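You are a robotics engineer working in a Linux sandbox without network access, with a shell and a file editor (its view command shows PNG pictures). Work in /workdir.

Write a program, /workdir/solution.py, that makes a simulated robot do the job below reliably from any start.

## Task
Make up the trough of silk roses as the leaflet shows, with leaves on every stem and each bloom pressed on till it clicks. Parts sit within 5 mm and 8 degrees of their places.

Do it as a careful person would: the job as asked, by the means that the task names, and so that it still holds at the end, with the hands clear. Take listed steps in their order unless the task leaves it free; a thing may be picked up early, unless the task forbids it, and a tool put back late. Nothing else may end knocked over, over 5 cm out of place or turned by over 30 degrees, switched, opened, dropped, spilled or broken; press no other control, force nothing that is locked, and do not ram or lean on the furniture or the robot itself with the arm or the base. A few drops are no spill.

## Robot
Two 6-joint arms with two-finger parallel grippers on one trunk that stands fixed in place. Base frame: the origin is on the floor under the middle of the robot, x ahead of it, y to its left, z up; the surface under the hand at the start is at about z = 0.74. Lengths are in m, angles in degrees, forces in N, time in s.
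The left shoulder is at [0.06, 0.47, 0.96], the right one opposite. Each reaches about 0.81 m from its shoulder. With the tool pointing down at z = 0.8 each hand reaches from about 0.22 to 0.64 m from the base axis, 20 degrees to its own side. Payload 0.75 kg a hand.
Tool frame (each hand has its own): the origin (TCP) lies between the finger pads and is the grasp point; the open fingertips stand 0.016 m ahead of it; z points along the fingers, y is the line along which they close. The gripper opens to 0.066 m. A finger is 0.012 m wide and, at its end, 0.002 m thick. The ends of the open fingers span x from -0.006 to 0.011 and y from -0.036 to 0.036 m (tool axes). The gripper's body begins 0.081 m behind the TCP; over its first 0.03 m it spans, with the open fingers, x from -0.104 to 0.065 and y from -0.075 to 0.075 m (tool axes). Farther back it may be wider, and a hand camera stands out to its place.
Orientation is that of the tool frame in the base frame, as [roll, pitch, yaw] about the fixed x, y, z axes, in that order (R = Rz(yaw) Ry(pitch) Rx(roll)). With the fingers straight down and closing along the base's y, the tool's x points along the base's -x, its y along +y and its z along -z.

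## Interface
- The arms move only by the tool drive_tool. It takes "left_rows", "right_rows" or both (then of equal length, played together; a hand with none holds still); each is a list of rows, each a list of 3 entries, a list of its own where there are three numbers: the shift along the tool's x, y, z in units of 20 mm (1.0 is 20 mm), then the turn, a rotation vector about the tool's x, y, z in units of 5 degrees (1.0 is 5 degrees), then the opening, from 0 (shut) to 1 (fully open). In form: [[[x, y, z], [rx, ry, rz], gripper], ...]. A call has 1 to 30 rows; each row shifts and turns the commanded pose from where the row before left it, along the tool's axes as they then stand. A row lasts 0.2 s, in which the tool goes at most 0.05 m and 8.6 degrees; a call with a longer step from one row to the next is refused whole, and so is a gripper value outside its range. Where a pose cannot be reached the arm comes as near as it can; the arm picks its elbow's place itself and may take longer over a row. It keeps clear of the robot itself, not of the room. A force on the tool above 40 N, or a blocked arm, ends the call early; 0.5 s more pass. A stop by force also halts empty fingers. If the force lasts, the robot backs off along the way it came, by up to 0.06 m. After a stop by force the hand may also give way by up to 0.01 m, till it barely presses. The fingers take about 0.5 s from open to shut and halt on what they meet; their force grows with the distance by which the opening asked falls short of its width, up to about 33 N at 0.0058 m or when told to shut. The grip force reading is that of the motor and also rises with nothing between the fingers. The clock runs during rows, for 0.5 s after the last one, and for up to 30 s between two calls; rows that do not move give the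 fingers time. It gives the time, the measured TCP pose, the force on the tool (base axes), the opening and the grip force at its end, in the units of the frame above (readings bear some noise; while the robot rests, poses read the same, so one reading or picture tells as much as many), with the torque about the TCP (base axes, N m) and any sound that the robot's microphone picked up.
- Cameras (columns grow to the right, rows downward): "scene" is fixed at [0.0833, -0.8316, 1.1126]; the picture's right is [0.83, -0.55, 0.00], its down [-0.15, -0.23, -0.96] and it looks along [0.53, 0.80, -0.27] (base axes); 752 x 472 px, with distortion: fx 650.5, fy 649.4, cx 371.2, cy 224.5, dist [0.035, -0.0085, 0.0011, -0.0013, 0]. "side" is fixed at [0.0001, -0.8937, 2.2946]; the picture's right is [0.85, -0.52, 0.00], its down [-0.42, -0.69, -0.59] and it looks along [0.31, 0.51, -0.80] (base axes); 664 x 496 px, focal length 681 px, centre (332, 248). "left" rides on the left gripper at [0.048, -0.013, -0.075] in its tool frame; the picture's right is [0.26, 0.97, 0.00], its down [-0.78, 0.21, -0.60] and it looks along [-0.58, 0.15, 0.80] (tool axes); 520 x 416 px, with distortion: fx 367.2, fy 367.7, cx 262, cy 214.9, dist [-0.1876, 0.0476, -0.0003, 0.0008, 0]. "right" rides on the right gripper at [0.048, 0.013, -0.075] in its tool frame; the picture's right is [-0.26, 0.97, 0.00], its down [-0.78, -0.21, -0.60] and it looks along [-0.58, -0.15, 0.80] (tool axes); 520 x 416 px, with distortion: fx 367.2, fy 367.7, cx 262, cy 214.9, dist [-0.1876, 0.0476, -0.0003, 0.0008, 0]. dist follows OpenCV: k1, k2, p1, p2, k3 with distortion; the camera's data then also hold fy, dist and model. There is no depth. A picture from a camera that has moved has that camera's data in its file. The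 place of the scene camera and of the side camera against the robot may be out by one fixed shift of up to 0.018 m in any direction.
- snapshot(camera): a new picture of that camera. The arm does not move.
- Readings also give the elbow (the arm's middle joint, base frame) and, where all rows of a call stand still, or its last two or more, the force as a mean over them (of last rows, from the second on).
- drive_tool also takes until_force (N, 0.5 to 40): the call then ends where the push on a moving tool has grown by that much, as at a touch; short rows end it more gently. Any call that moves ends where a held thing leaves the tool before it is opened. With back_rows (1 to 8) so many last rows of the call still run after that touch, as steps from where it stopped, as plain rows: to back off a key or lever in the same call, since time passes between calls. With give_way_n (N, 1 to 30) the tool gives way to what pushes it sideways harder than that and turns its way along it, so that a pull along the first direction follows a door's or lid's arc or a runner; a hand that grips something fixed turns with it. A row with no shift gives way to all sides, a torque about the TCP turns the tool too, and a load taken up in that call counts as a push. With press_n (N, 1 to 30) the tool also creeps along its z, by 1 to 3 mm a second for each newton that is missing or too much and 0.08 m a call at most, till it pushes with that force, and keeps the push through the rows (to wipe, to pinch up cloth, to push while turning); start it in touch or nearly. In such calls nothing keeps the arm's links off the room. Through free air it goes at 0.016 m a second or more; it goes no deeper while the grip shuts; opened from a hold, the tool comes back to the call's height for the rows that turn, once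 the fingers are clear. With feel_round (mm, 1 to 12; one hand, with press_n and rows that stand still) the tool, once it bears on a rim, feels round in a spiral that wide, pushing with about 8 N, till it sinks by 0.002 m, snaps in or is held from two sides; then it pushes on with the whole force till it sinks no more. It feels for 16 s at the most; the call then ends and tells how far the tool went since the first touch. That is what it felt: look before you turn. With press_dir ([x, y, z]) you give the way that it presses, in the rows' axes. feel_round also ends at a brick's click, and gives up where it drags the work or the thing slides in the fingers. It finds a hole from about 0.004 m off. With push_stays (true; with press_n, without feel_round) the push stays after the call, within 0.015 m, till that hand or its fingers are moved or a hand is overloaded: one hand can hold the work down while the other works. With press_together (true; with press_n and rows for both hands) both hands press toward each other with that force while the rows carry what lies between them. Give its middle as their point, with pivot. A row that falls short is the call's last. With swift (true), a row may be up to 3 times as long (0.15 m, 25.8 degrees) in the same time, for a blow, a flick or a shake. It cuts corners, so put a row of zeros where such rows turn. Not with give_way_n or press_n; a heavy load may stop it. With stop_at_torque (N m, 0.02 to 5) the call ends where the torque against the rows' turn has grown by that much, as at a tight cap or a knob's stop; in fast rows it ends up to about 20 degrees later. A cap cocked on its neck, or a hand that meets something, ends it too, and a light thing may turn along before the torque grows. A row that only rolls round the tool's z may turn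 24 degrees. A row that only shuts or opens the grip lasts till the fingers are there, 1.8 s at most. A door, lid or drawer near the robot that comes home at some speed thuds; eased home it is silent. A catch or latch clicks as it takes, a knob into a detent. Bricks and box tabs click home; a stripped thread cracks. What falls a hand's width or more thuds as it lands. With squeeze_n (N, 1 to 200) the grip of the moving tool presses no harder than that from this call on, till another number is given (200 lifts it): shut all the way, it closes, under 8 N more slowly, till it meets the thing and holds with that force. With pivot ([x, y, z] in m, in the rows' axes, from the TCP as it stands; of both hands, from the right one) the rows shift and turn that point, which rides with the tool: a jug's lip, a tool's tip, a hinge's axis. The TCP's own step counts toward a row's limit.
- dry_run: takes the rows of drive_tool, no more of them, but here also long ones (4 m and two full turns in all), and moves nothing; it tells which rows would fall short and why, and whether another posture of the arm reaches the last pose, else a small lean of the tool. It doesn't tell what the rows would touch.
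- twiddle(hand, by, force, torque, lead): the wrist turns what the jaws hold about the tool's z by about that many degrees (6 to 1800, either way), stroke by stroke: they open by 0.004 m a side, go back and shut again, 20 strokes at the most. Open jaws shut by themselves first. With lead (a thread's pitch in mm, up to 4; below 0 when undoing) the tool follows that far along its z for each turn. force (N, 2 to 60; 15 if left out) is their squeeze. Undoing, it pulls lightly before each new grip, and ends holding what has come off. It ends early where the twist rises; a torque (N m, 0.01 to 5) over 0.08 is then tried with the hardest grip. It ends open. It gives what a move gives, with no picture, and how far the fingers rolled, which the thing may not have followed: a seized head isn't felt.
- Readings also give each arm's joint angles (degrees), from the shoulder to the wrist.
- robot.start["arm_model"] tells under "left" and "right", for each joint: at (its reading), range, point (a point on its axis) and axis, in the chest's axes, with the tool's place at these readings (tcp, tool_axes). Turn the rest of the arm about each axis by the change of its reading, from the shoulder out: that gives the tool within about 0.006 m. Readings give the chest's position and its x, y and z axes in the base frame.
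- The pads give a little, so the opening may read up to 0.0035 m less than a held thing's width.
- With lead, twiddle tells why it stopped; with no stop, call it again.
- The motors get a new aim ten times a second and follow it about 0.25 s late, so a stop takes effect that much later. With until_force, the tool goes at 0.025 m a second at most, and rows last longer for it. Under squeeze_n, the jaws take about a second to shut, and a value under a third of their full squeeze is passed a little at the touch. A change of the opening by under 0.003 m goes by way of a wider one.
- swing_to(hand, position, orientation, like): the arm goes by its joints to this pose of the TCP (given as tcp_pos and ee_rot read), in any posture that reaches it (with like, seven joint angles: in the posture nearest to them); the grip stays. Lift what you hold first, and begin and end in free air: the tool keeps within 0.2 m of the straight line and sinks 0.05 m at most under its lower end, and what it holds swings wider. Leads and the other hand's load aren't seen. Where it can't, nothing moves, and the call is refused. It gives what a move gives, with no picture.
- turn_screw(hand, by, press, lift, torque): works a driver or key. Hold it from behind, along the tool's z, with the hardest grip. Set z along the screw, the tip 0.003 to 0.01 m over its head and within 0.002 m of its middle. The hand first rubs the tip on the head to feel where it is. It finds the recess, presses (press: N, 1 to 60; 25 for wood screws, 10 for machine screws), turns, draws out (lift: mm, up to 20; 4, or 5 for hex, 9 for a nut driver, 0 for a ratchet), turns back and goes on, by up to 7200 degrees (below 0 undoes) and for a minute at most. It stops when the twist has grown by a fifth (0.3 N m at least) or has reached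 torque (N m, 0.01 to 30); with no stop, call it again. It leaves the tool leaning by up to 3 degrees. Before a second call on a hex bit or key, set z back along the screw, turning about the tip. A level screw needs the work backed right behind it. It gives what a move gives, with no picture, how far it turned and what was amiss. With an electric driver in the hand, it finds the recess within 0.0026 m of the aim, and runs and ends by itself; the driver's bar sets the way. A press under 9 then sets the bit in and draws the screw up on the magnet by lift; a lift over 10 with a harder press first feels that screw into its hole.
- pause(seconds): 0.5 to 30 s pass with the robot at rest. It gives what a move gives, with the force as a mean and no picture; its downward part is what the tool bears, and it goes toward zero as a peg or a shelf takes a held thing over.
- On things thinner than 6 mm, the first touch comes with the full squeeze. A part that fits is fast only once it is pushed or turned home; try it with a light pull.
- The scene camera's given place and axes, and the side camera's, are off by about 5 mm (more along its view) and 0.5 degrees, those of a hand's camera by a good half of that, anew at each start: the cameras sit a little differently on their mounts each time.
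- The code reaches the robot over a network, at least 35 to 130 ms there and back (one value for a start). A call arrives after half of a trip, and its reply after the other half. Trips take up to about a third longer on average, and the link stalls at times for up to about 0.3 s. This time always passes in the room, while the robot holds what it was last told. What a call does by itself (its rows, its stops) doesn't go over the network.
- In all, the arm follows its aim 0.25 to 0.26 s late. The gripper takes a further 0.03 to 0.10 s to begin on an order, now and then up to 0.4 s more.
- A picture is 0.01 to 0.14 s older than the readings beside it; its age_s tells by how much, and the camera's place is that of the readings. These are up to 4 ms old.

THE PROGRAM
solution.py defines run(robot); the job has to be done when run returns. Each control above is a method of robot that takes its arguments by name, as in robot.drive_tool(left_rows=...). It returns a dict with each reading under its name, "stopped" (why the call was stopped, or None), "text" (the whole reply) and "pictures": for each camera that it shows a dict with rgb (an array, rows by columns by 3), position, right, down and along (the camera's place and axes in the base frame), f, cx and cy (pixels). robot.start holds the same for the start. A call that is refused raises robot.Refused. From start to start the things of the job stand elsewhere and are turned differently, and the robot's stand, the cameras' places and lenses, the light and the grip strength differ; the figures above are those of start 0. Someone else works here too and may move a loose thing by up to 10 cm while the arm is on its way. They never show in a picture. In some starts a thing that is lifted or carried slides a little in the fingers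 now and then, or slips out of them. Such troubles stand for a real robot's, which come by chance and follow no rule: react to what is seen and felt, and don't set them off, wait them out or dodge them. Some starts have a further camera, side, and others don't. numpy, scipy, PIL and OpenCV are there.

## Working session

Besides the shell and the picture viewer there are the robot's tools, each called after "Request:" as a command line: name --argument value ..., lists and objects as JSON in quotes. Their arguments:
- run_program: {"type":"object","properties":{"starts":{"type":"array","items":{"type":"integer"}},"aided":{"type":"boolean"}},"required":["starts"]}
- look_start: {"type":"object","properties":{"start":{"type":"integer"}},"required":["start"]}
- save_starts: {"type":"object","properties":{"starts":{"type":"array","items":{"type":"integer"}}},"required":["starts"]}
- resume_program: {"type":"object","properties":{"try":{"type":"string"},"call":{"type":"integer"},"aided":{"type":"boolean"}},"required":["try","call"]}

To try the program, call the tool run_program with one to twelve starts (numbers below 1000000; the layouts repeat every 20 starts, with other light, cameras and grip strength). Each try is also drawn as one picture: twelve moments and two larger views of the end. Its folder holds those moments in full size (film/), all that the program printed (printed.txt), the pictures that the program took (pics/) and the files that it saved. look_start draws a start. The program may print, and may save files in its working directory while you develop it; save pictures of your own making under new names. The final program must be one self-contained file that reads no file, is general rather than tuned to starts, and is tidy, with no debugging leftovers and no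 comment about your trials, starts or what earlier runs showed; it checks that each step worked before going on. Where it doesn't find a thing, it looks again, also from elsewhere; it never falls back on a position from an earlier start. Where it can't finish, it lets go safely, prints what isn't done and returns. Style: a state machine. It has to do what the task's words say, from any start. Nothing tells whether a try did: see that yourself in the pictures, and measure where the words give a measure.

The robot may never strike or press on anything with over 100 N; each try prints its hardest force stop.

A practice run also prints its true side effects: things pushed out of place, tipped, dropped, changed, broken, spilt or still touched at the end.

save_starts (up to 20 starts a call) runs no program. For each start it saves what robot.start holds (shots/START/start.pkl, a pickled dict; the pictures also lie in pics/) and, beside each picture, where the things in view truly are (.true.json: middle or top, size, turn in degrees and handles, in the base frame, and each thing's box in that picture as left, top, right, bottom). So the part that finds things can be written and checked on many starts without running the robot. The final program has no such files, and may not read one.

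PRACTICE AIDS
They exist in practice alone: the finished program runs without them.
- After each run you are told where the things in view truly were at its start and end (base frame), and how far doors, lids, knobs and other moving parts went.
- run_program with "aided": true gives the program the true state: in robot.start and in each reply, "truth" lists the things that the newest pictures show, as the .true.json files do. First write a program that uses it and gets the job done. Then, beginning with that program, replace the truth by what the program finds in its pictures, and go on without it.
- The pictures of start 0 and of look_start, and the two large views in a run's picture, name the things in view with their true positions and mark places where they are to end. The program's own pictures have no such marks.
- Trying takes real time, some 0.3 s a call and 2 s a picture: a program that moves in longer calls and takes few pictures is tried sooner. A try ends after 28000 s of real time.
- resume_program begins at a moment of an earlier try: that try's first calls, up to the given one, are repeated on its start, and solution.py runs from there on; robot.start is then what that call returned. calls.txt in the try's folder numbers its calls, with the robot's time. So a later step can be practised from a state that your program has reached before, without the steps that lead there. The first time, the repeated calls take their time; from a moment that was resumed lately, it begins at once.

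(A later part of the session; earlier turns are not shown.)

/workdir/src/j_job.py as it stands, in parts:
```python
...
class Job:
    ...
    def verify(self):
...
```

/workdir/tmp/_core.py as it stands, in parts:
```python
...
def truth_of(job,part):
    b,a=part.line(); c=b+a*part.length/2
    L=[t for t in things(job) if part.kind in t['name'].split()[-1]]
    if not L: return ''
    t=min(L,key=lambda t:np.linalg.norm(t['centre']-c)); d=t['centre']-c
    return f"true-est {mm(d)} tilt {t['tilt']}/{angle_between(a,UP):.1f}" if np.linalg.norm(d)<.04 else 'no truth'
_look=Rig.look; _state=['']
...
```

Request:
run_program --starts '[160,161,162,163,164,165,166,167,168,169,170,171]'

```text
start 160: the program ran to its end; ended at 1728 s after 938 calls; force stops 0; side effects: none; picture: runs/033_start160/film.png
truly, at the start (base frame, m): stoneware trough middle [0.58, 0.01, 0.778], turned -90.0 degrees; green stem holder middle [0.46, 0.01, 0.776], turned -90.0 degrees; short stem middle [0.55, 0.343, 0.822], turned -90.0 degrees; leaf whorl middle [0.47, 0.405, 0.758], turned -90.0 degrees; medium stem middle [0.552, 0.416, 0.838], turned -90.0 degrees; leaf whorl middle [0.47, 0.33, 0.758], turned -73.0 degrees; long stem middle [0.618, 0.415, 0.853], turned -90.0 degrees; leaf whorl middle [0.47, 0.255, 0.758], turned -56.0 degrees; long stem middle [0.621, 0.271, 0.852], turned -90.0 degrees; leaf whorl middle [0.44, -0.235, 0.758], turned -39.0 degrees; medium stem middle [0.622, 0.344, 0.838], turned -90.0 degrees; leaf whorl middle [0.44, -0.31, 0.758], turned -22.0 degrees; short stem middle [0.55, 0.271, 0.822], turned -90.0 degrees; leaf whorl middle [0.44, -0.385, 0.758], turned -5.0 degrees; cream rose bloom middle [0.621, -0.235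, 0.782], turned -90.0 degrees; red rose bloom middle [0.536, -0.388, 0.782], turned -40.0 degrees
truly, at the end (base frame, m): stoneware trough middle [0.58, 0.01, 0.778], turned -90.0 degrees; green stem holder middle [0.579, 0.009, 0.796], turned -90.0 degrees; short stem middle [0.579, 0.159, 0.853], turned -95.0 degrees; leaf whorl middle [0.579, 0.159, 0.889], turned -73.0 degrees; medium stem middle [0.578, 0.098, 0.868], turned -96.0 degrees; leaf whorl middle [0.578, 0.098, 0.919], turned -80.0 degrees; long stem middle [0.578, 0.04, 0.883], turned -96.0 degrees; leaf whorl middle [0.578, 0.041, 0.949], turned -82.0 degrees; long stem middle [0.579, -0.022, 0.883], turned -95.0 degrees; leaf whorl middle [0.577, -0.14, 0.889], turned -10.0 degrees; medium stem middle [0.58, -0.081, 0.868], turned 115.0 degrees; leaf whorl middle [0.58, -0.081, 0.919], turned 1.0 degrees; short stem middle [0.578, -0.14, 0.853], turned -172.0 degrees; leaf whorl middle [0.579, -0.022, 0.949], turned 57.0 degrees; cream rose bloom middle [0.577, -0.139, 0.935], turned -80.0 degrees; red rose bloom middle [0.577, 0.097, 0.965], turned 86.0 degrees
Done.

start 161: the program ran to its end; ended at 2266 s after 1189 calls; force stops 0; side effects: none; picture: runs/033_start161/film.png
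truly, at the start (base frame, m): stoneware trough middle [0.58, 0.01, 0.778], turned -90.0 degrees; green stem holder middle [0.46, 0.01, 0.776], turned -90.0 degrees; short stem middle [0.55, 0.343, 0.822], turned -90.0 degrees; leaf whorl middle [0.47, 0.405, 0.758], turned -90.0 degrees; medium stem middle [0.552, 0.416, 0.838], turned -90.0 degrees; leaf whorl middle [0.47, 0.33, 0.758], turned -73.0 degrees; long stem middle [0.618, 0.415, 0.853], turned -90.0 degrees; leaf whorl middle [0.47, 0.255, 0.758], turned -56.0 degrees; long stem middle [0.621, 0.271, 0.852], turned -90.0 degrees; leaf whorl middle [0.44, -0.235, 0.758], turned -39.0 degrees; medium stem middle [0.622, 0.344, 0.838], turned -90.0 degrees; leaf whorl middle [0.44, -0.31, 0.758], turned -22.0 degrees; short stem middle [0.55, 0.271, 0.822], turned -90.0 degrees; leaf whorl middle [0.44, -0.385, 0.758], turned -5.0 degrees; cream rose bloom middle [0.621, -0.235, 0.782], turned -90.0 degrees; red rose bloom middle [0.536, -0.388, 0.782], turned -40.0 degrees
truly, at the end (base frame, m): stoneware trough middle [0.58, 0.01, 0.778], turned -90.0 degrees; green stem holder middle [0.581, 0.011, 0.796], turned -90.0 degrees; short stem middle [0.579, 0.161, 0.853], turned -91.0 degrees; leaf whorl middle [0.579, 0.099, 0.919], turned -60.0 degrees; medium stem middle [0.579, 0.099, 0.868], turned -99.0 degrees; leaf whorl middle [0.578, 0.161, 0.889], turned -119.0 degrees; long stem middle [0.578, 0.041, 0.883], turned -115.0 degrees; leaf whorl middle [0.576, 0.041, 0.949], turned -65.0 degrees; long stem middle [0.582, -0.02, 0.883], turned -104.0 degrees; leaf whorl middle [0.581, -0.138, 0.889], turned 7.0 degrees; medium stem middle [0.58, -0.08, 0.868], turned 118.0 degrees; leaf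 whorl middle [0.58, -0.081, 0.919], turned 7.0 degrees; short stem middle [0.581, -0.139, 0.853], turned -167.0 degrees; leaf whorl middle [0.583, -0.02, 0.949], turned 66.0 degrees; cream rose bloom middle [0.581, -0.138, 0.935], turned -121.0 degrees; red rose bloom middle [0.577, 0.098, 0.965], turned 83.0 degrees
Done.

start 162: the program ran to its end; ended at 2414 s after 1320 calls; force stops 0; side effects: none; picture: runs/033_start162/film.png
truly, at the start (base frame, m): stoneware trough middle [0.58, 0.01, 0.778], turned -90.0 degrees; green stem holder middle [0.46, 0.01, 0.776], turned -90.0 degrees; short stem middle [0.55, 0.343, 0.822], turned -90.0 degrees; leaf whorl middle [0.47, 0.405, 0.758], turned -90.0 degrees; medium stem middle [0.551, 0.417, 0.838], turned -90.0 degrees; leaf whorl middle [0.47, 0.33, 0.758], turned -73.0 degrees; long stem middle [0.618, 0.415, 0.853], turned -90.0 degrees; leaf whorl middle [0.47, 0.255, 0.758], turned -56.0 degrees; long stem middle [0.621, 0.271, 0.852], turned -90.0 degrees; leaf whorl middle [0.44, -0.235, 0.758], turned -39.0 degrees; medium stem middle [0.621, 0.345, 0.838], turned -90.0 degrees; leaf whorl middle [0.44, -0.31, 0.758], turned -22.0 degrees; short stem middle [0.55, 0.271, 0.822], turned -90.0 degrees; leaf whorl middle [0.44, -0.385, 0.758], turned -5.0 degrees; cream rose bloom middle [0.621, -0.235, 0.782], turned -90.0 degrees; red rose bloom middle [0.536, -0.388, 0.782], turned -40.0 degrees
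truly, at the end (base frame, m): stoneware trough middle [0.58, 0.01, 0.778], turned -90.0 degrees; green stem holder middle [0.579, 0.011, 0.796], turned -90.0 degrees; short stem middle [0.578, 0.162, 0.853], turned -92.0 degrees; leaf whorl middle [0.579, 0.042, 0.949], turned -156.0 degrees; medium stem middle [0.581, 0.1, 0.868], turned -71.0 degrees; leaf whorl middle [0.582, 0.1, 0.919], turned 26.0 degrees; long stem middle [0.579, 0.041, 0.883], turned -104.0 degrees; leaf whorl middle [0.577, 0.163, 0.889], turned -101.0 degrees; long stem middle [0.579, -0.02, 0.883], turned -102.0 degrees; leaf whorl middle [0.584, -0.081, 0.919], turned -25.0 degrees; medium stem middle [0.582, -0.08, 0.868], turned 114.0 degrees; leaf whorl middle [0.578, -0.138, 0.889], turned 30.0 degrees; short stem middle [0.579, -0.139, 0.853], turned -162.0 degrees; leaf whorl middle [0.58, -0.02, 0.949], turned 49.0 degrees; cream rose bloom middle [0.578, -0.139, 0.935], turned -119.0 degrees; red rose bloom middle [0.582, 0.1, 0.965], turned 111.0 degrees
Done.

start 163: the program ran to its end; ended at 2530 s after 1363 calls; force stops 0; side effects: none; picture: runs/033_start163/film.png
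truly, at the start (base frame, m): stoneware trough middle [0.58, 0.01, 0.778], turned -90.0 degrees; green stem holder middle [0.46, 0.01, 0.776], turned -90.0 degrees; short stem middle [0.55, 0.343, 0.822], turned -90.0 degrees; leaf whorl middle [0.47, 0.405, 0.758], turned -90.0 degrees; medium stem middle [0.551, 0.417, 0.838], turned -90.0 degrees; leaf whorl middle [0.47, 0.33, 0.758], turned -73.0 degrees; long stem middle [0.618, 0.415, 0.853], turned -90.0 degrees; leaf whorl middle [0.47, 0.255, 0.758], turned -56.0 degrees; long stem middle [0.621, 0.271, 0.852], turned -90.0 degrees; leaf whorl middle [0.44, -0.235, 0.758], turned -39.0 degrees; medium stem middle [0.621, 0.345, 0.838], turned -90.0 degrees; leaf whorl middle [0.44, -0.31, 0.758], turned -22.0 degrees; short stem middle [0.55, 0.271, 0.822], turned -90.0 degrees; leaf whorl middle [0.44, -0.385, 0.758], turned -5.0 degrees; cream rose bloom middle [0.621, -0.235, 0.782], turned -90.0 degrees; red rose bloom middle [0.536, -0.388, 0.782], turned -40.0 degrees
truly, at the end (base frame, m): stoneware trough middle [0.58, 0.01, 0.778], turned -90.0 degrees; green stem holder middle [0.58, 0.01, 0.796], turned -90.0 degrees; short stem middle [0.581, 0.16, 0.853], turned -95.0 degrees; leaf whorl middle [0.583, 0.04, 0.949], turned -144.0 degrees; medium stem middle [0.581, 0.1, 0.868], turned -104.0 degrees; leaf whorl middle [0.58, 0.16, 0.889], turned -125.0 degrees; long stem middle [0.582, 0.04, 0.883], turned -117.0 degrees; leaf whorl middle [0.581, 0.1, 0.919], turned -73.0 degrees; long stem middle [0.58, -0.02, 0.883], turned -100.0 degrees; leaf whorl middle [0.58, -0.142, 0.889], turned -15.0 degrees; medium stem middle [0.581, -0.081, 0.868], turned 120.0 degrees; leaf whorl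 middle [0.581, -0.082, 0.919], turned 6.0 degrees; short stem middle [0.58, -0.141, 0.853], turned -165.0 degrees; leaf whorl middle [0.58, -0.021, 0.949], turned 59.0 degrees; cream rose bloom middle [0.582, -0.143, 0.935], turned -80.0 degrees; red rose bloom middle [0.58, 0.1, 0.965], turned 68.0 degrees
hand_over: stopped in row 17 (right hand): the held thing left the tool; the commanded pose is now the measured one
press: the pink bloom won't go home
approach: stopped in row 21 (left hand): the held thing left the tool; the commanded pose is now the measured one
Done.

start 164: the program ran to its end; ended at 1757 s after 979 calls; force stops 0; side effects: none; picture: runs/033_start164/film.png
truly, at the start (base frame, m): stoneware trough middle [0.578, 0.006, 0.778], turned -90.0 degrees; green stem holder middle [0.458, 0.006, 0.776], turned -90.0 degrees; short stem middle [0.549, 0.339, 0.822], turned -90.0 degrees; leaf whorl middle [0.469, 0.401, 0.758], turned -90.0 degrees; medium stem middle [0.551, 0.412, 0.838], turned -90.0 degrees; leaf whorl middle [0.469, 0.326, 0.758], turned -73.0 degrees; long stem middle [0.617, 0.41, 0.853], turned -90.0 degrees; leaf whorl middle [0.469, 0.251, 0.758], turned -56.0 degrees; long stem middle [0.619, 0.267, 0.852], turned -90.0 degrees; leaf whorl middle [0.437, -0.239, 0.758], turned -39.0 degrees; medium stem middle [0.621, 0.34, 0.838], turned -90.0 degrees; leaf whorl middle [0.436, -0.314, 0.758], turned -22.0 degrees; short stem middle [0.549, 0.267, 0.822], turned -90.0 degrees; leaf whorl middle [0.436, -0.389, 0.758], turned -5.0 degrees; cream rose bloom middle [0.618, -0.239, 0.782], turned -90.0 degrees; red rose bloom middle [0.532, -0.392, 0.782], turned -40.0 degrees
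truly, at the end (base frame, m): stoneware trough middle [0.578, 0.006, 0.778], turned -90.0 degrees; green stem holder middle [0.576, 0.006, 0.796], turned -90.0 degrees; short stem middle [0.576, 0.157, 0.853], turned -90.0 degrees; leaf whorl middle [0.575, 0.037, 0.949], turned -131.0 degrees; medium stem middle [0.577, 0.095, 0.868], turned -100.0 degrees; leaf whorl middle [0.576, 0.095, 0.919], turned -90.0 degrees; long stem middle [0.576, 0.037, 0.883], turned -106.0 degrees; leaf whorl middle [0.576, 0.157, 0.889], turned -102.0 degrees; long stem middle [0.575, -0.025, 0.883], turned -98.0 degrees; leaf whorl middle [0.576, -0.143, 0.889], turned -3.0 degrees; medium stem middle [0.576, -0.083, 0.868], turned 122.0 degrees; leaf whorl middle [0.576, -0.083, 0.919], turned 11.0 degrees; short stem middle [0.576, -0.143, 0.853], turned -172.0 degrees; leaf whorl middle [0.575, -0.026, 0.949], turned 50.0 degrees; cream rose bloom middle [0.577, -0.144, 0.935], turned -124.0 degrees; red rose bloom middle [0.575, 0.095, 0.965], turned 91.0 degrees
Done.

start 165: the program ran to its end; ended at 1872 s after 1040 calls; force stops 0; side effects: none; picture: runs/033_start165/film.png
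truly, at the start (base frame, m): stoneware trough middle [0.58, 0.01, 0.778], turned -90.0 degrees; green stem holder middle [0.46, 0.01, 0.776], turned -90.0 degrees; short stem middle [0.55, 0.343, 0.822], turned -90.0 degrees; leaf whorl middle [0.47, 0.405, 0.758], turned -90.0 degrees; medium stem middle [0.552, 0.416, 0.838], turned -90.0 degrees; leaf whorl middle [0.47, 0.33, 0.758], turned -73.0 degrees; long stem middle [0.618, 0.415, 0.853], turned -90.0 degrees; leaf whorl middle [0.47, 0.255, 0.758], turned -56.0 degrees; long stem middle [0.621, 0.271, 0.852], turned -90.0 degrees; leaf whorl middle [0.44, -0.235, 0.758], turned -39.0 degrees; medium stem middle [0.622, 0.344, 0.838], turned -90.0 degrees; leaf whorl middle [0.44, -0.31, 0.758], turned -22.0 degrees; short stem middle [0.55, 0.271, 0.822], turned -90.0 degrees; leaf whorl middle [0.44, -0.385, 0.758], turned -5.0 degrees; cream rose bloom middle [0.621, -0.235, 0.782], turned -90.0 degrees; red rose bloom middle [0.536, -0.388, 0.782], turned -40.0 degrees
truly, at the end (base frame, m): stoneware trough middle [0.58, 0.01, 0.778], turned -90.0 degrees; green stem holder middle [0.58, 0.011, 0.796], turned -90.0 degrees; short stem middle [0.581, 0.16, 0.853], turned -95.0 degrees; leaf whorl middle [0.582, 0.1, 0.919], turned -129.0 degrees; medium stem middle [0.581, 0.1, 0.868], turned -82.0 degrees; leaf whorl middle [0.581, 0.159, 0.889], turned -52.0 degrees; long stem middle [0.58, 0.041, 0.883], turned -106.0 degrees; leaf whorl middle [0.58, 0.041, 0.949], turned -69.0 degrees; long stem middle [0.581, -0.019, 0.883], turned -82.0 degrees; leaf whorl middle [0.579, -0.138, 0.889], turned 4.0 degrees; medium stem middle [0.581, -0.08, 0.868], turned 112.0 degrees; leaf whorl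 middle [0.582, -0.08, 0.919], turned -2.0 degrees; short stem middle [0.578, -0.138, 0.853], turned -150.0 degrees; leaf whorl middle [0.582, -0.018, 0.949], turned 56.0 degrees; cream rose bloom middle [0.579, -0.139, 0.935], turned -121.0 degrees; red rose bloom middle [0.58, 0.101, 0.965], turned 67.0 degrees
Done.

start 166: the program ran to its end; ended at 1996 s after 1096 calls; force stops 0; side effects: none; picture: runs/033_start166/film.png
truly, at the start (base frame, m): stoneware trough middle [0.58, 0.01, 0.778], turned -90.0 degrees; green stem holder middle [0.46, 0.01, 0.776], turned -90.0 degrees; short stem middle [0.55, 0.343, 0.822], turned -90.0 degrees; leaf whorl middle [0.47, 0.405, 0.758], turned -90.0 degrees; medium stem middle [0.551, 0.417, 0.838], turned -90.0 degrees; leaf whorl middle [0.47, 0.33, 0.758], turned -73.0 degrees; long stem middle [0.618, 0.415, 0.853], turned -90.0 degrees; leaf whorl middle [0.47, 0.255, 0.758], turned -56.0 degrees; long stem middle [0.621, 0.271, 0.852], turned -90.0 degrees; leaf whorl middle [0.44, -0.235, 0.758], turned -39.0 degrees; medium stem middle [0.621, 0.345, 0.838], turned -90.0 degrees; leaf whorl middle [0.44, -0.31, 0.758], turned -22.0 degrees; short stem middle [0.55, 0.271, 0.822], turned -90.0 degrees; leaf whorl middle [0.44, -0.385, 0.758], turned -5.0 degrees; cream rose bloom middle [0.621, -0.235, 0.782], turned -90.0 degrees; red rose bloom middle [0.536, -0.388, 0.782], turned -40.0 degrees
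truly, at the end (base frame, m): stoneware trough middle [0.58, 0.01, 0.778], turned -90.0 degrees; green stem holder middle [0.58, 0.01, 0.796], turned -90.0 degrees; short stem middle [0.58, 0.161, 0.853], turned -100.0 degrees; leaf whorl middle [0.579, 0.099, 0.919], turned -122.0 degrees; medium stem middle [0.58, 0.099, 0.868], turned -99.0 degrees; leaf whorl middle [0.581, 0.16, 0.889], turned -126.0 degrees; long stem middle [0.579, 0.041, 0.883], turned -104.0 degrees; leaf whorl middle [0.579, 0.041, 0.949], turned 1.0 degrees; long stem middle [0.581, -0.02, 0.883], turned -100.0 degrees; leaf whorl middle [0.579, -0.138, 0.889], turned 8.0 degrees; medium stem middle [0.581, -0.08, 0.868], turned 114.0 degrees; leaf whorl middle [0.583, -0.079, 0.919], turned -60.0 degrees; short stem middle [0.579, -0.139, 0.853], turned -154.0 degrees; leaf whorl middle [0.583, -0.02, 0.949], turned 88.0 degrees; cream rose bloom middle [0.58, -0.137, 0.935], turned -79.0 degrees; red rose bloom middle [0.578, 0.099, 0.965], turned 86.0 degrees
Done.

start 167: the program ran to its end; ended at 1794 s after 983 calls; force stops 0; side effects: none; picture: runs/033_start167/film.png
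truly, at the start (base frame, m): stoneware trough middle [0.58, 0.01, 0.778], turned -90.0 degrees; green stem holder middle [0.46, 0.01, 0.776], turned -90.0 degrees; short stem middle [0.55, 0.343, 0.822], turned -90.0 degrees; leaf whorl middle [0.47, 0.405, 0.758], turned -90.0 degrees; medium stem middle [0.552, 0.416, 0.838], turned -90.0 degrees; leaf whorl middle [0.47, 0.33, 0.758], turned -73.0 degrees; long stem middle [0.618, 0.415, 0.853], turned -90.0 degrees; leaf whorl middle [0.47, 0.255, 0.758], turned -56.0 degrees; long stem middle [0.621, 0.271, 0.852], turned -90.0 degrees; leaf whorl middle [0.44, -0.235, 0.758], turned -39.0 degrees; medium stem middle [0.622, 0.344, 0.838], turned -90.0 degrees; leaf whorl middle [0.44, -0.31, 0.758], turned -22.0 degrees; short stem middle [0.55, 0.271, 0.822], turned -90.0 degrees; leaf whorl middle [0.44, -0.385, 0.758], turned -5.0 degrees; cream rose bloom middle [0.621, -0.235, 0.782], turned -90.0 degrees; red rose bloom middle [0.536, -0.388, 0.782], turned -40.0 degrees
truly, at the end (base frame, m): stoneware trough middle [0.58, 0.01, 0.778], turned -90.0 degrees; green stem holder middle [0.58, 0.01, 0.796], turned -90.0 degrees; short stem middle [0.579, 0.159, 0.853], turned -98.0 degrees; leaf whorl middle [0.577, 0.043, 0.949], turned -134.0 degrees; medium stem middle [0.578, 0.099, 0.868], turned -100.0 degrees; leaf whorl middle [0.576, 0.099, 0.919], turned -88.0 degrees; long stem middle [0.578, 0.041, 0.883], turned -110.0 degrees; leaf whorl middle [0.578, 0.159, 0.889], turned -117.0 degrees; long stem middle [0.578, -0.021, 0.883], turned -109.0 degrees; leaf whorl middle [0.578, -0.138, 0.889], turned 2.0 degrees; medium stem middle [0.58, -0.081, 0.868], turned 116.0 degrees; leaf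 whorl middle [0.579, -0.081, 0.919], turned 0.0 degrees; short stem middle [0.578, -0.139, 0.853], turned -173.0 degrees; leaf whorl middle [0.577, -0.02, 0.949], turned 63.0 degrees; cream rose bloom middle [0.579, -0.138, 0.935], turned -98.0 degrees; red rose bloom middle [0.574, 0.099, 0.965], turned 83.0 degrees
Done.

start 168: the program ran to its end; ended at 2676 s after 1447 calls; force stops 0; side effects: none; picture: runs/033_start168/film.png
truly, at the start (base frame, m): stoneware trough middle [0.58, 0.01, 0.778], turned -90.0 degrees; green stem holder middle [0.46, 0.01, 0.776], turned -90.0 degrees; short stem middle [0.55, 0.343, 0.822], turned -90.0 degrees; leaf whorl middle [0.47, 0.405, 0.758], turned -90.0 degrees; medium stem middle [0.552, 0.416, 0.838], turned -90.0 degrees; leaf whorl middle [0.47, 0.33, 0.758], turned -73.0 degrees; long stem middle [0.618, 0.415, 0.853], turned -90.0 degrees; leaf whorl middle [0.47, 0.255, 0.758], turned -56.0 degrees; long stem middle [0.621, 0.271, 0.852], turned -90.0 degrees; leaf whorl middle [0.44, -0.235, 0.758], turned -39.0 degrees; medium stem middle [0.622, 0.344, 0.838], turned -90.0 degrees; leaf whorl middle [0.44, -0.31, 0.758], turned -22.0 degrees; short stem middle [0.55, 0.271, 0.822], turned -90.0 degrees; leaf whorl middle [0.44, -0.385, 0.758], turned -5.0 degrees; cream rose bloom middle [0.621, -0.235, 0.782], turned -90.0 degrees; red rose bloom middle [0.536, -0.388, 0.782], turned -40.0 degrees
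truly, at the end (base frame, m): stoneware trough middle [0.58, 0.01, 0.778], turned -90.0 degrees; green stem holder middle [0.579, 0.009, 0.796], turned -90.0 degrees; short stem middle [0.579, 0.16, 0.853], turned -101.0 degrees; leaf whorl middle [0.58, 0.042, 0.949], turned -130.0 degrees; medium stem middle [0.577, 0.1, 0.868], turned -122.0 degrees; leaf whorl middle [0.576, 0.102, 0.919], turned -76.0 degrees; long stem middle [0.58, 0.041, 0.883], turned -101.0 degrees; leaf whorl middle [0.579, 0.162, 0.889], turned -107.0 degrees; long stem middle [0.58, -0.02, 0.883], turned -100.0 degrees; leaf whorl middle [0.579, -0.138, 0.889], turned -1.0 degrees; medium stem middle [0.579, -0.079, 0.868], turned 112.0 degrees; leaf whorl middle [0.579, -0.078, 0.919], turned 23.0 degrees; short stem middle [0.579, -0.139, 0.853], turned -171.0 degrees; leaf whorl middle [0.581, -0.018, 0.949], turned 52.0 degrees; cream rose bloom middle [0.582, -0.137, 0.935], turned -93.0 degrees; red rose bloom middle [0.573, 0.103, 0.965], turned 49.0 degrees
straighten: the left hand missed the pink bloom
Done.

start 169: the program ran to its end; ended at 1945 s after 1052 calls; force stops 0; side effects: none; picture: runs/033_start169/film.png
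truly, at the start (base frame, m): stoneware trough middle [0.58, 0.01, 0.778], turned -90.0 degrees; green stem holder middle [0.46, 0.01, 0.776], turned -90.0 degrees; short stem middle [0.55, 0.343, 0.822], turned -90.0 degrees; leaf whorl middle [0.47, 0.405, 0.758], turned -90.0 degrees; medium stem middle [0.552, 0.416, 0.838], turned -90.0 degrees; leaf whorl middle [0.47, 0.33, 0.758], turned -73.0 degrees; long stem middle [0.618, 0.415, 0.853], turned -90.0 degrees; leaf whorl middle [0.47, 0.255, 0.758], turned -56.0 degrees; long stem middle [0.621, 0.271, 0.852], turned -90.0 degrees; leaf whorl middle [0.44, -0.235, 0.758], turned -39.0 degrees; medium stem middle [0.622, 0.344, 0.838], turned -90.0 degrees; leaf whorl middle [0.44, -0.31, 0.758], turned -22.0 degrees; short stem middle [0.55, 0.271, 0.822], turned -90.0 degrees; leaf whorl middle [0.44, -0.385, 0.758], turned -5.0 degrees; cream rose bloom middle [0.621, -0.235, 0.782], turned -90.0 degrees; red rose bloom middle [0.536, -0.388, 0.782], turned -40.0 degrees
truly, at the end (base frame, m): stoneware trough middle [0.58, 0.01, 0.778], turned -90.0 degrees; green stem holder middle [0.58, 0.009, 0.796], turned -90.0 degrees; short stem middle [0.578, 0.159, 0.853], turned -93.0 degrees; leaf whorl middle [0.576, 0.035, 0.949], turned -152.0 degrees; medium stem middle [0.578, 0.097, 0.868], turned -100.0 degrees; leaf whorl middle [0.576, 0.096, 0.919], turned -90.0 degrees; long stem middle [0.578, 0.037, 0.883], turned -102.0 degrees; leaf whorl middle [0.577, 0.159, 0.889], turned -101.0 degrees; long stem middle [0.582, -0.023, 0.883], turned -106.0 degrees; leaf whorl middle [0.578, -0.138, 0.889], turned -2.0 degrees; medium stem middle [0.58, -0.081, 0.868], turned 116.0 degrees;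 leaf whorl middle [0.58, -0.082, 0.919], turned -1.0 degrees; short stem middle [0.58, -0.14, 0.853], turned -168.0 degrees; leaf whorl middle [0.583, -0.025, 0.949], turned 62.0 degrees; cream rose bloom middle [0.578, -0.138, 0.935], turned -120.0 degrees; red rose bloom middle [0.575, 0.095, 0.965], turned 77.0 degrees
approach: stopped in row 18 (right hand): the held thing left the tool; the commanded pose is now the measured one
choose: no red bloom can be reached
choose: no red bloom can be reached
choose: no red bloom can be reached
choose: no red bloom can be reached
choose: no red bloom can be reached
choose: no red bloom can be reached
Not done: red bloom in place 5, pink bloom in place 3, pink bloom in place 4

start 170: the program ran to its end; ended at 1988 s after 1069 calls; force stops 0; side effects: none; picture: runs/033_start170/film.png
truly, at the start (base frame, m): stoneware trough middle [0.58, 0.01, 0.778], turned -90.0 degrees; green stem holder middle [0.46, 0.01, 0.776], turned -90.0 degrees; short stem middle [0.55, 0.343, 0.822], turned -90.0 degrees; leaf whorl middle [0.47, 0.405, 0.758], turned -90.0 degrees; medium stem middle [0.552, 0.416, 0.838], turned -90.0 degrees; leaf whorl middle [0.47, 0.33, 0.758], turned -73.0 degrees; long stem middle [0.618, 0.415, 0.853], turned -90.0 degrees; leaf whorl middle [0.47, 0.255, 0.758], turned -56.0 degrees; long stem middle [0.621, 0.271, 0.852], turned -90.0 degrees; leaf whorl middle [0.44, -0.235, 0.758], turned -39.0 degrees; medium stem middle [0.622, 0.344, 0.838], turned -90.0 degrees; leaf whorl middle [0.44, -0.31, 0.758], turned -22.0 degrees; short stem middle [0.55, 0.271, 0.822], turned -90.0 degrees; leaf whorl middle [0.44, -0.385, 0.758], turned -5.0 degrees; cream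 rose bloom middle [0.621, -0.235, 0.782], turned -90.0 degrees; red rose bloom middle [0.536, -0.388, 0.782], turned -40.0 degrees
truly, at the end (base frame, m): stoneware trough middle [0.58, 0.01, 0.778], turned -90.0 degrees; green stem holder middle [0.579, 0.01, 0.796], turned -90.0 degrees; short stem middle [0.581, 0.161, 0.853], turned -92.0 degrees; leaf whorl middle [0.582, 0.161, 0.889], turned -75.0 degrees; medium stem middle [0.58, 0.099, 0.868], turned -98.0 degrees; leaf whorl middle [0.583, 0.039, 0.949], turned -101.0 degrees; long stem middle [0.581, 0.04, 0.883], turned -111.0 degrees; leaf whorl middle [0.58, 0.1, 0.919], turned -70.0 degrees; long stem middle [0.581, -0.02, 0.883], turned -104.0 degrees; leaf whorl middle [0.58, -0.138, 0.889], turned 5.0 degrees; medium stem middle [0.58, -0.081, 0.868], turned 115.0 degrees; leaf whorl middle [0.581, -0.082, 0.919], turned 9.0 degrees; short stem middle [0.579, -0.139, 0.853], turned -159.0 degrees; leaf whorl middle [0.582, -0.019, 0.949], turned 57.0 degrees; cream rose bloom middle [0.581, -0.137, 0.935], turned -121.0 degrees; red rose bloom middle [0.579, 0.099, 0.965], turned 84.0 degrees
Done.

start 171: the program ran to its end; ended at 1589 s after 877 calls; force stops 0; side effects: none; picture: runs/033_start171/film.png
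truly, at the start (base frame, m): stoneware trough middle [0.58, 0.01, 0.778], turned -90.0 degrees; green stem holder middle [0.46, 0.01, 0.776], turned -90.0 degrees; short stem middle [0.55, 0.343, 0.822], turned -90.0 degrees; leaf whorl middle [0.47, 0.405, 0.758], turned -90.0 degrees; medium stem middle [0.551, 0.417, 0.838], turned -90.0 degrees; leaf whorl middle [0.47, 0.33, 0.758], turned -73.0 degrees; long stem middle [0.618, 0.415, 0.853], turned -90.0 degrees; leaf whorl middle [0.47, 0.255, 0.758], turned -56.0 degrees; long stem middle [0.621, 0.271, 0.852], turned -90.0 degrees; leaf whorl middle [0.44, -0.235, 0.758], turned -39.0 degrees; medium stem middle [0.621, 0.345, 0.838], turned -90.0 degrees; leaf whorl middle [0.44, -0.31, 0.758], turned -22.0 degrees; short stem middle [0.55, 0.271, 0.822], turned -90.0 degrees; leaf whorl middle [0.44, -0.385, 0.758], turned -5.0 degrees; cream rose bloom middle [0.621, -0.235, 0.782], turned -90.0 degrees; red rose bloom middle [0.536, -0.388, 0.782], turned -40.0 degrees
truly, at the end (base frame, m): stoneware trough middle [0.58, 0.01, 0.778], turned -90.0 degrees; green stem holder middle [0.581, 0.009, 0.796], turned -90.0 degrees; short stem middle [0.582, 0.159, 0.853], turned -93.0 degrees; leaf whorl middle [0.582, 0.16, 0.889], turned -154.0 degrees; medium stem middle [0.582, 0.1, 0.868], turned -100.0 degrees; leaf whorl middle [0.581, 0.101, 0.919], turned -91.0 degrees; long stem middle [0.581, 0.04, 0.883], turned -100.0 degrees; leaf whorl middle [0.582, 0.04, 0.949], turned -76.0 degrees; long stem middle [0.581, -0.022, 0.883], turned -107.0 degrees; leaf whorl middle [0.579, -0.14, 0.889], turned -7.0 degrees; medium stem middle [0.58, -0.081, 0.868], turned 120.0 degrees; leaf whorl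 middle [0.578, -0.08, 0.919], turned 3.0 degrees; short stem middle [0.58, -0.14, 0.853], turned -169.0 degrees; leaf whorl middle [0.58, -0.022, 0.949], turned 66.0 degrees; cream rose bloom middle [0.579, -0.139, 0.935], turned -89.0 degrees; red rose bloom middle [0.58, 0.102, 0.965], turned 76.0 degrees
Done.
```

```bash
cd /workdir; ls runs/033_start168 runs/033_start168/film; ls runs/033_start168/pics | tail -4; tail -5 runs/033_start168/calls.txt | cut -c1-300; cat runs/033_start168/pics/$(ls runs/033_start168/pics | grep json | tail -1) | cut -c1-900; grep -H LEAN runs/027_start*/log.txt
```

```text
runs/033_start168:
calls.txt
film
film.png
pics
printed.txt
solution.py

runs/033_start168/film:
00_0s.png
01_57s.png
02_158s.png
03_252s.png
04_392s.png
05_607s.png
06_929s.png
07_1146s.png
08_1415s.png
09_1743s.png
10_2259s.png
11_2676s.png
983_left.json
983_left.png
985_left.json
985_left.png
1443 2666.0 s drive_tool
1444 2666.2 s snapshot
1445 2671.5 s drive_tool
1446 2674.8 s drive_tool
1447 2675.8 s drive_tool
{"position": [0.4622, 0.292, 0.946], "right": [0.7231, 0.6726, -0.157], "down": [0.1541, 0.0644, 0.986], "along": [0.6733, -0.7371, -0.0571], "f": 367.2, "cx": 262.0, "cy": 214.9, "fy": 367.7, "dist": [-0.1876, 0.0476, -0.0003, 0.0008, 0], "model": "radial", "age_s": 0.039}
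runs/027_start140/log.txt:LEAN [-0.3  1.5] [-2.8 -0.8] [-0.6  0.1] [-1.2 -1.1] [-0.1 -0.5] [-1.1  1.3]
runs/027_start141/log.txt:LEAN
runs/027_start142/log.txt:LEAN [1.6 2.3] [ 0.8 -2.5] [-0.2  0.5] [-0.4  1.3] [ 1.  -2.7] [0.  1.3]
runs/027_start143/log.txt:LEAN [-0.7  1.3] [-1.7 -2.3] [-1.2 -1.9] [-1.2  0. ] [ 2.2 -0. ] [-1.8  1.4]
runs/027_start144/log.txt:LEAN [-0.2  2. ] [-1.4  0. ] [-0.6 -0.2] [-2.4 -0.2] [3.9 1.2] [-1.7 -1.6]
runs/027_start145/log.txt:LEAN [-0.6  2.1] [-1.6 -0.6] [2.1 1.4] [0.9 0.9] [ 0.8 -1.4] [-3.   1.1]
runs/027_start146/log.txt:LEAN [-2.  -0.1] [ 1.3 -0.8] [0.9 1.2] [ 0.9 -0.5] [ 1.7 -1. ] [2.1 1.1]
runs/027_start147/log.txt:LEAN [-1.3  0.6] [-2.4 -1.1] [ 0.  -0.2] [0.3 2.1] [2.7 1.2] [ 1.8 -0.3]
runs/027_start148/log.txt:LEAN [-2.8  0.6] [1.3 1.3] [ 0.1 -0.3] [-1.   1.6] [ 2.4 -0.4] [1.6 1. ]
runs/027_start149/log.txt:LEAN [-0.6  1.7] [-2.7  1.3] [-2.   1.7] [-3.4 -1. ] [ 0.6 -0.6] [1.4 1.1]
runs/027_start150/log.txt:LEAN [2.4 2.1] [ 2.2 -0.4] [3.  0.8] [ 1.2 -0.4] [0.3 1.5] [-2.6  1.3]
runs/027_start151/log.txt:LEAN [ 1.3 -2.8] [2.4 0.1] [ 3.1 -0.9] [ 3.6 -0.3] [ 2.  -1.8] [0.5 1.5]
```

View /workdir/runs/033_start168/film.png

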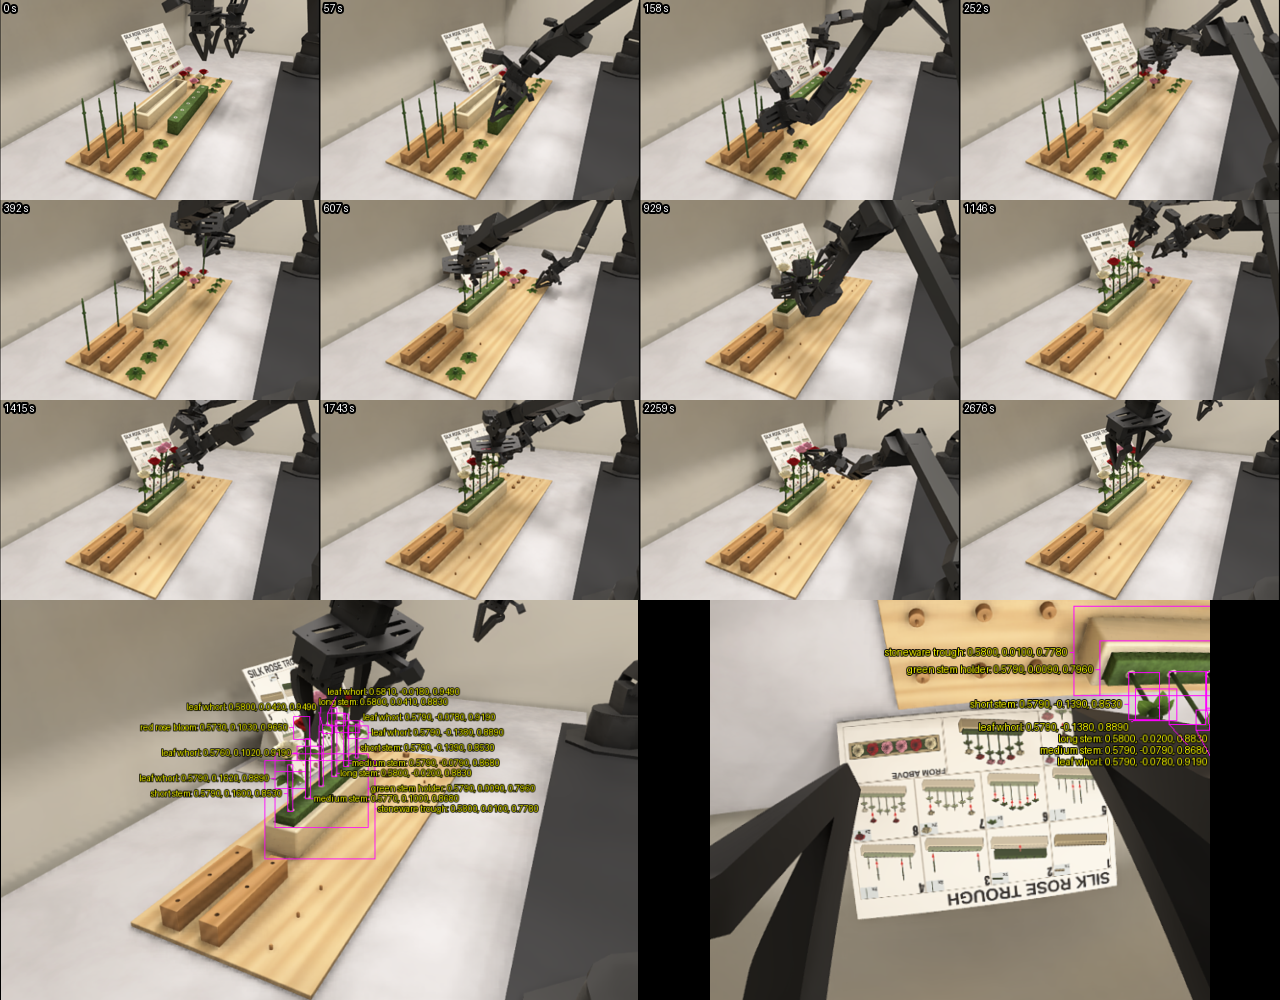

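```bash
cd /workdir; for d in runs/02[0-6]_start*; do n=$(grep -c "verify.*bloom.*true-est" $d/log.txt 2>/dev/null); s=$(grep -c "straighten->" $d/log.txt 2>/dev/null); echo -n "$(basename $d):$n/$s  "; done; echo; grep -E "verify->|straighten->" runs/027_start149/log.txt | awk '$1>600' | sed -E 's/cpu [0-9.]+ //; s/no truth//g; s/t=[0-9]+ //' | cut -c1-120 | grep verify | head -70
```

```text
020_start100:0/0  021_start100:0/0  022_start106:0/7  022_start107:0/10  022_start108:0/0  022_start109:0/8  022_start110:0/27  022_start111:0/0  022_start112:0/16  022_start113:0/8  022_start114:0/0  022_start115:0/15  022_start116:0/12  022_start117:0/16  023_start117:0/0  024_start118:42/18  024_start119:69/39  024_start121:65/35  024_start124:43/19  024_start127:25/7  024_start128:25/7  024_start129:35/11  024_start131:35/11  024_start132:28/10  024_start134:43/19  024_start135:47/17  024_start137:30/6  025_start119:0/0  026_start119:0/0  
603 verify->choose bloom 2 views 2 top off [ 2.5  1.7 -0. ] foot [-0.   0.4] bias [0. 0.]  | 
634 verify->choose bloom 3 views 2 top off [ 4.  -4.1 -0.1] foot [0.6 0.3] bias [0. 0.]  | 
634 verify->straighten bloom 0 views 2 top off [-1.6  2.4 -0. ] foot [-0.6  1. ] bias [0. 0.]  | 
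652 verify->straighten bloom 0 views 2 top off [-3.4  2.6 -0.1] foot [-0.8  0.6] bias [0. 0.]  | 
663 verify->choose bloom 0 views 2 top off [-1.4 -1.7 -0. ] foot [-0.4 -0.2] bias [0. 0.]  | 
663 verify->straighten bloom 1 views 2 top off [-0. -3. -0.] foot [-0.4  0.2] bias [0. 0.]  | 
682 verify->straighten bloom 1 views 3 top off [-2.1 -2.1 -0. ] foot [0.1 0.1] bias [0. 0.]  | 
699 verify->straighten bloom 1 views 3 top off [-2.8 -1.7 -0. ] foot [-0.2 -0.1] bias [0.7 0.7]  | 
716 verify->straighten bloom 1 views 3 top off [ 2.1 -2.4 -0. ] foot [ 0.4 -0.2] bias [1.5 1.2]  | 
734 verify->straighten bloom 1 views 3 top off [ 0.3 -3.1 -0. ] foot [ 0.1 -0.3] bias [0.8 1.5]  | 
752 verify->straighten bloom 1 views 3 top off [-3.2 -2.4 -0.1] foot [-0.1  0.1] bias [0.7 1.5]  | 
769 verify->choose bloom 1 views 3 top off [-2.7 -1.9 -0. ] foot [-0.2 -0.1] bias [0. 0.]  | 
773 verify->straighten bloom 2 views 2 top off [ 3.6  3.2 -0.1] foot [-0.   0.6] bias [0. 0.]  | 
793 verify->straighten bloom 2 views 3 top off [ 3.5  4.1 -0.1] foot [0.2 1.6] bias [0. 0.]  | 
811 verify->choose bloom 2 views 3 top off [-1.5 -0.2 -0. ] foot [0.4 1.1] bias [0. 0.]  | 
815 verify->straighten bloom 3 views 2 top off [ 4.6 -3.9 -0.1] foot [-0.2  0.3] bias [0. 0.]  | 
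835 verify->straighten bloom 3 views 3 top off [-1.3 -4.6 -0.1] foot [-0.1 -0.4] bias [0. 0.]  | 
852 verify->straighten bloom 3 views 3 top off [-3.5 -4.3 -0.1] foot [-0.1 -0.1] bias [0.4 1.5]  | 
871 verify->choose bloom 3 views 3 top off [ 1.6 -0.2 -0. ] foot [ 0.  -0.2] bias [0. 0.]  | 
875 verify->straighten bloom 4 views 2 top off [ 3.3 -3.6 -0.1] foot [-0.5  0.7] bias [0. 0.]  | 
895 verify->choose bloom 4 views 3 top off [ 1. -1. -0.] foot [-0.4  0.3] bias [0. 0.]  | 
899 verify->straighten bloom 5 views 2 top off [-3.2  4.1 -0.1] foot [-0.4  0.7] bias [0. 0.]  | 
916 verify->straighten bloom 5 views 2 top off [-2.9  3.3 -0.1] foot [-0.4  0.9] bias [0. 0.]  | 
929 verify->straighten bloom 5 views 2 top off [-1.6  3.2 -0. ] foot [0.2 0.9] bias [ 0.9 -1.1]  | 
941 verify->choose bloom 5 views 2 top off [-0.8  2.4 -0. ] foot [0.5 0.7] bias [0. 0.]  | 
941 verify->straighten bloom 0 views 2 top off [-0.4 -3.2 -0. ] foot [-0.8 -0.1] bias [0. 0.]  | 
958 verify->choose bloom 0 views 3 top off [-0.4  1.4 -0. ] foot [-0.2  0.6] bias [0. 0.]  | 
962 verify->straighten bloom 1 views 2 top off [-2.4 -2.6 -0. ] foot [-0.2  0. ] bias [0. 0.]  | 
979 verify->choose bloom 1 views 3 top off [-2.4  1.1 -0. ] foot [-0.3  0.1] bias [0. 0.]  | 
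983 verify->straighten bloom 2 views 2 top off [-4.8  5.9 -0.2] foot [0.  0.4] bias [0. 0.]  | 
1005 verify->straighten bloom 2 views 3 top off [ 4.3  1.8 -0. ] foot [0.7 0.5] bias [0. 0.]  | 
1024 verify->straighten bloom 2 views 3 top off [-3.2 -5.  -0.1] foot [0.1 0. ] bias [-1.3 -0.6]  | 
1043 verify->straighten bloom 2 views 3 top off [ 6.7 -3.3 -0.1] foot [ 0.7 -0.5] bias [-0.3  1. ]  | 
1062 verify->choose bloom 2 views 3 top off [-1.6  1.5 -0. ] foot [0.1 0.4] bias [0. 0.]  | 
1066 verify->choose bloom 3 views 2 top off [-1.9 -0.6 -0. ] foot [ 0.3 -0.1] bias [0. 0.]  | 
1070 verify->straighten bloom 4 views 2 top off [ 3.7 -2.1 -0.1] foot [ 0.5 -0.3] bias [0. 0.]  | 
1087 verify->choose bloom 4 views 2 top off [ 2.4 -1.1 -0. ] foot [ 0.3 -0.3] bias [0. 0.]  | 
1087 verify->straighten bloom 5 views 2 top off [-2.2  2.5 -0. ] foot [0.2 0. ] bias [0. 0.]  | 
1106 verify->choose bloom 5 views 3 top off [ 1.8  1.1 -0. ] foot [1.7 0.4] bias [0. 0.]  | 
1110 verify->choose bloom 0 views 2 top off [-0.6  1.6 -0. ] foot [-0.4  0.8] bias [0. 0.]  | 
1114 verify->choose bloom 1 views 2 top off [-2.5  1.2 -0. ] foot [-0.4  0.1] bias [0. 0.]  | 
1118 verify->choose bloom 2 views 2 top off [-1.9  1.6 -0. ] foot [-0.1  0.4] bias [0. 0.]  | 
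1122 verify->choose bloom 3 views 2 top off [-3.2 -0.9 -0. ] foot [ 0.  -0.3] bias [0. 0.]  | 
1126 verify->choose bloom 4 views 2 top off [ 0.6 -0.6 -0. ] foot [ 0.2 -0.2] bias [0. 0.]  | 
1130 verify->choose bloom 5 views 2 top off [ 1.4  1.  -0. ] foot [0.8 0.5] bias [0. 0.]  | 
```

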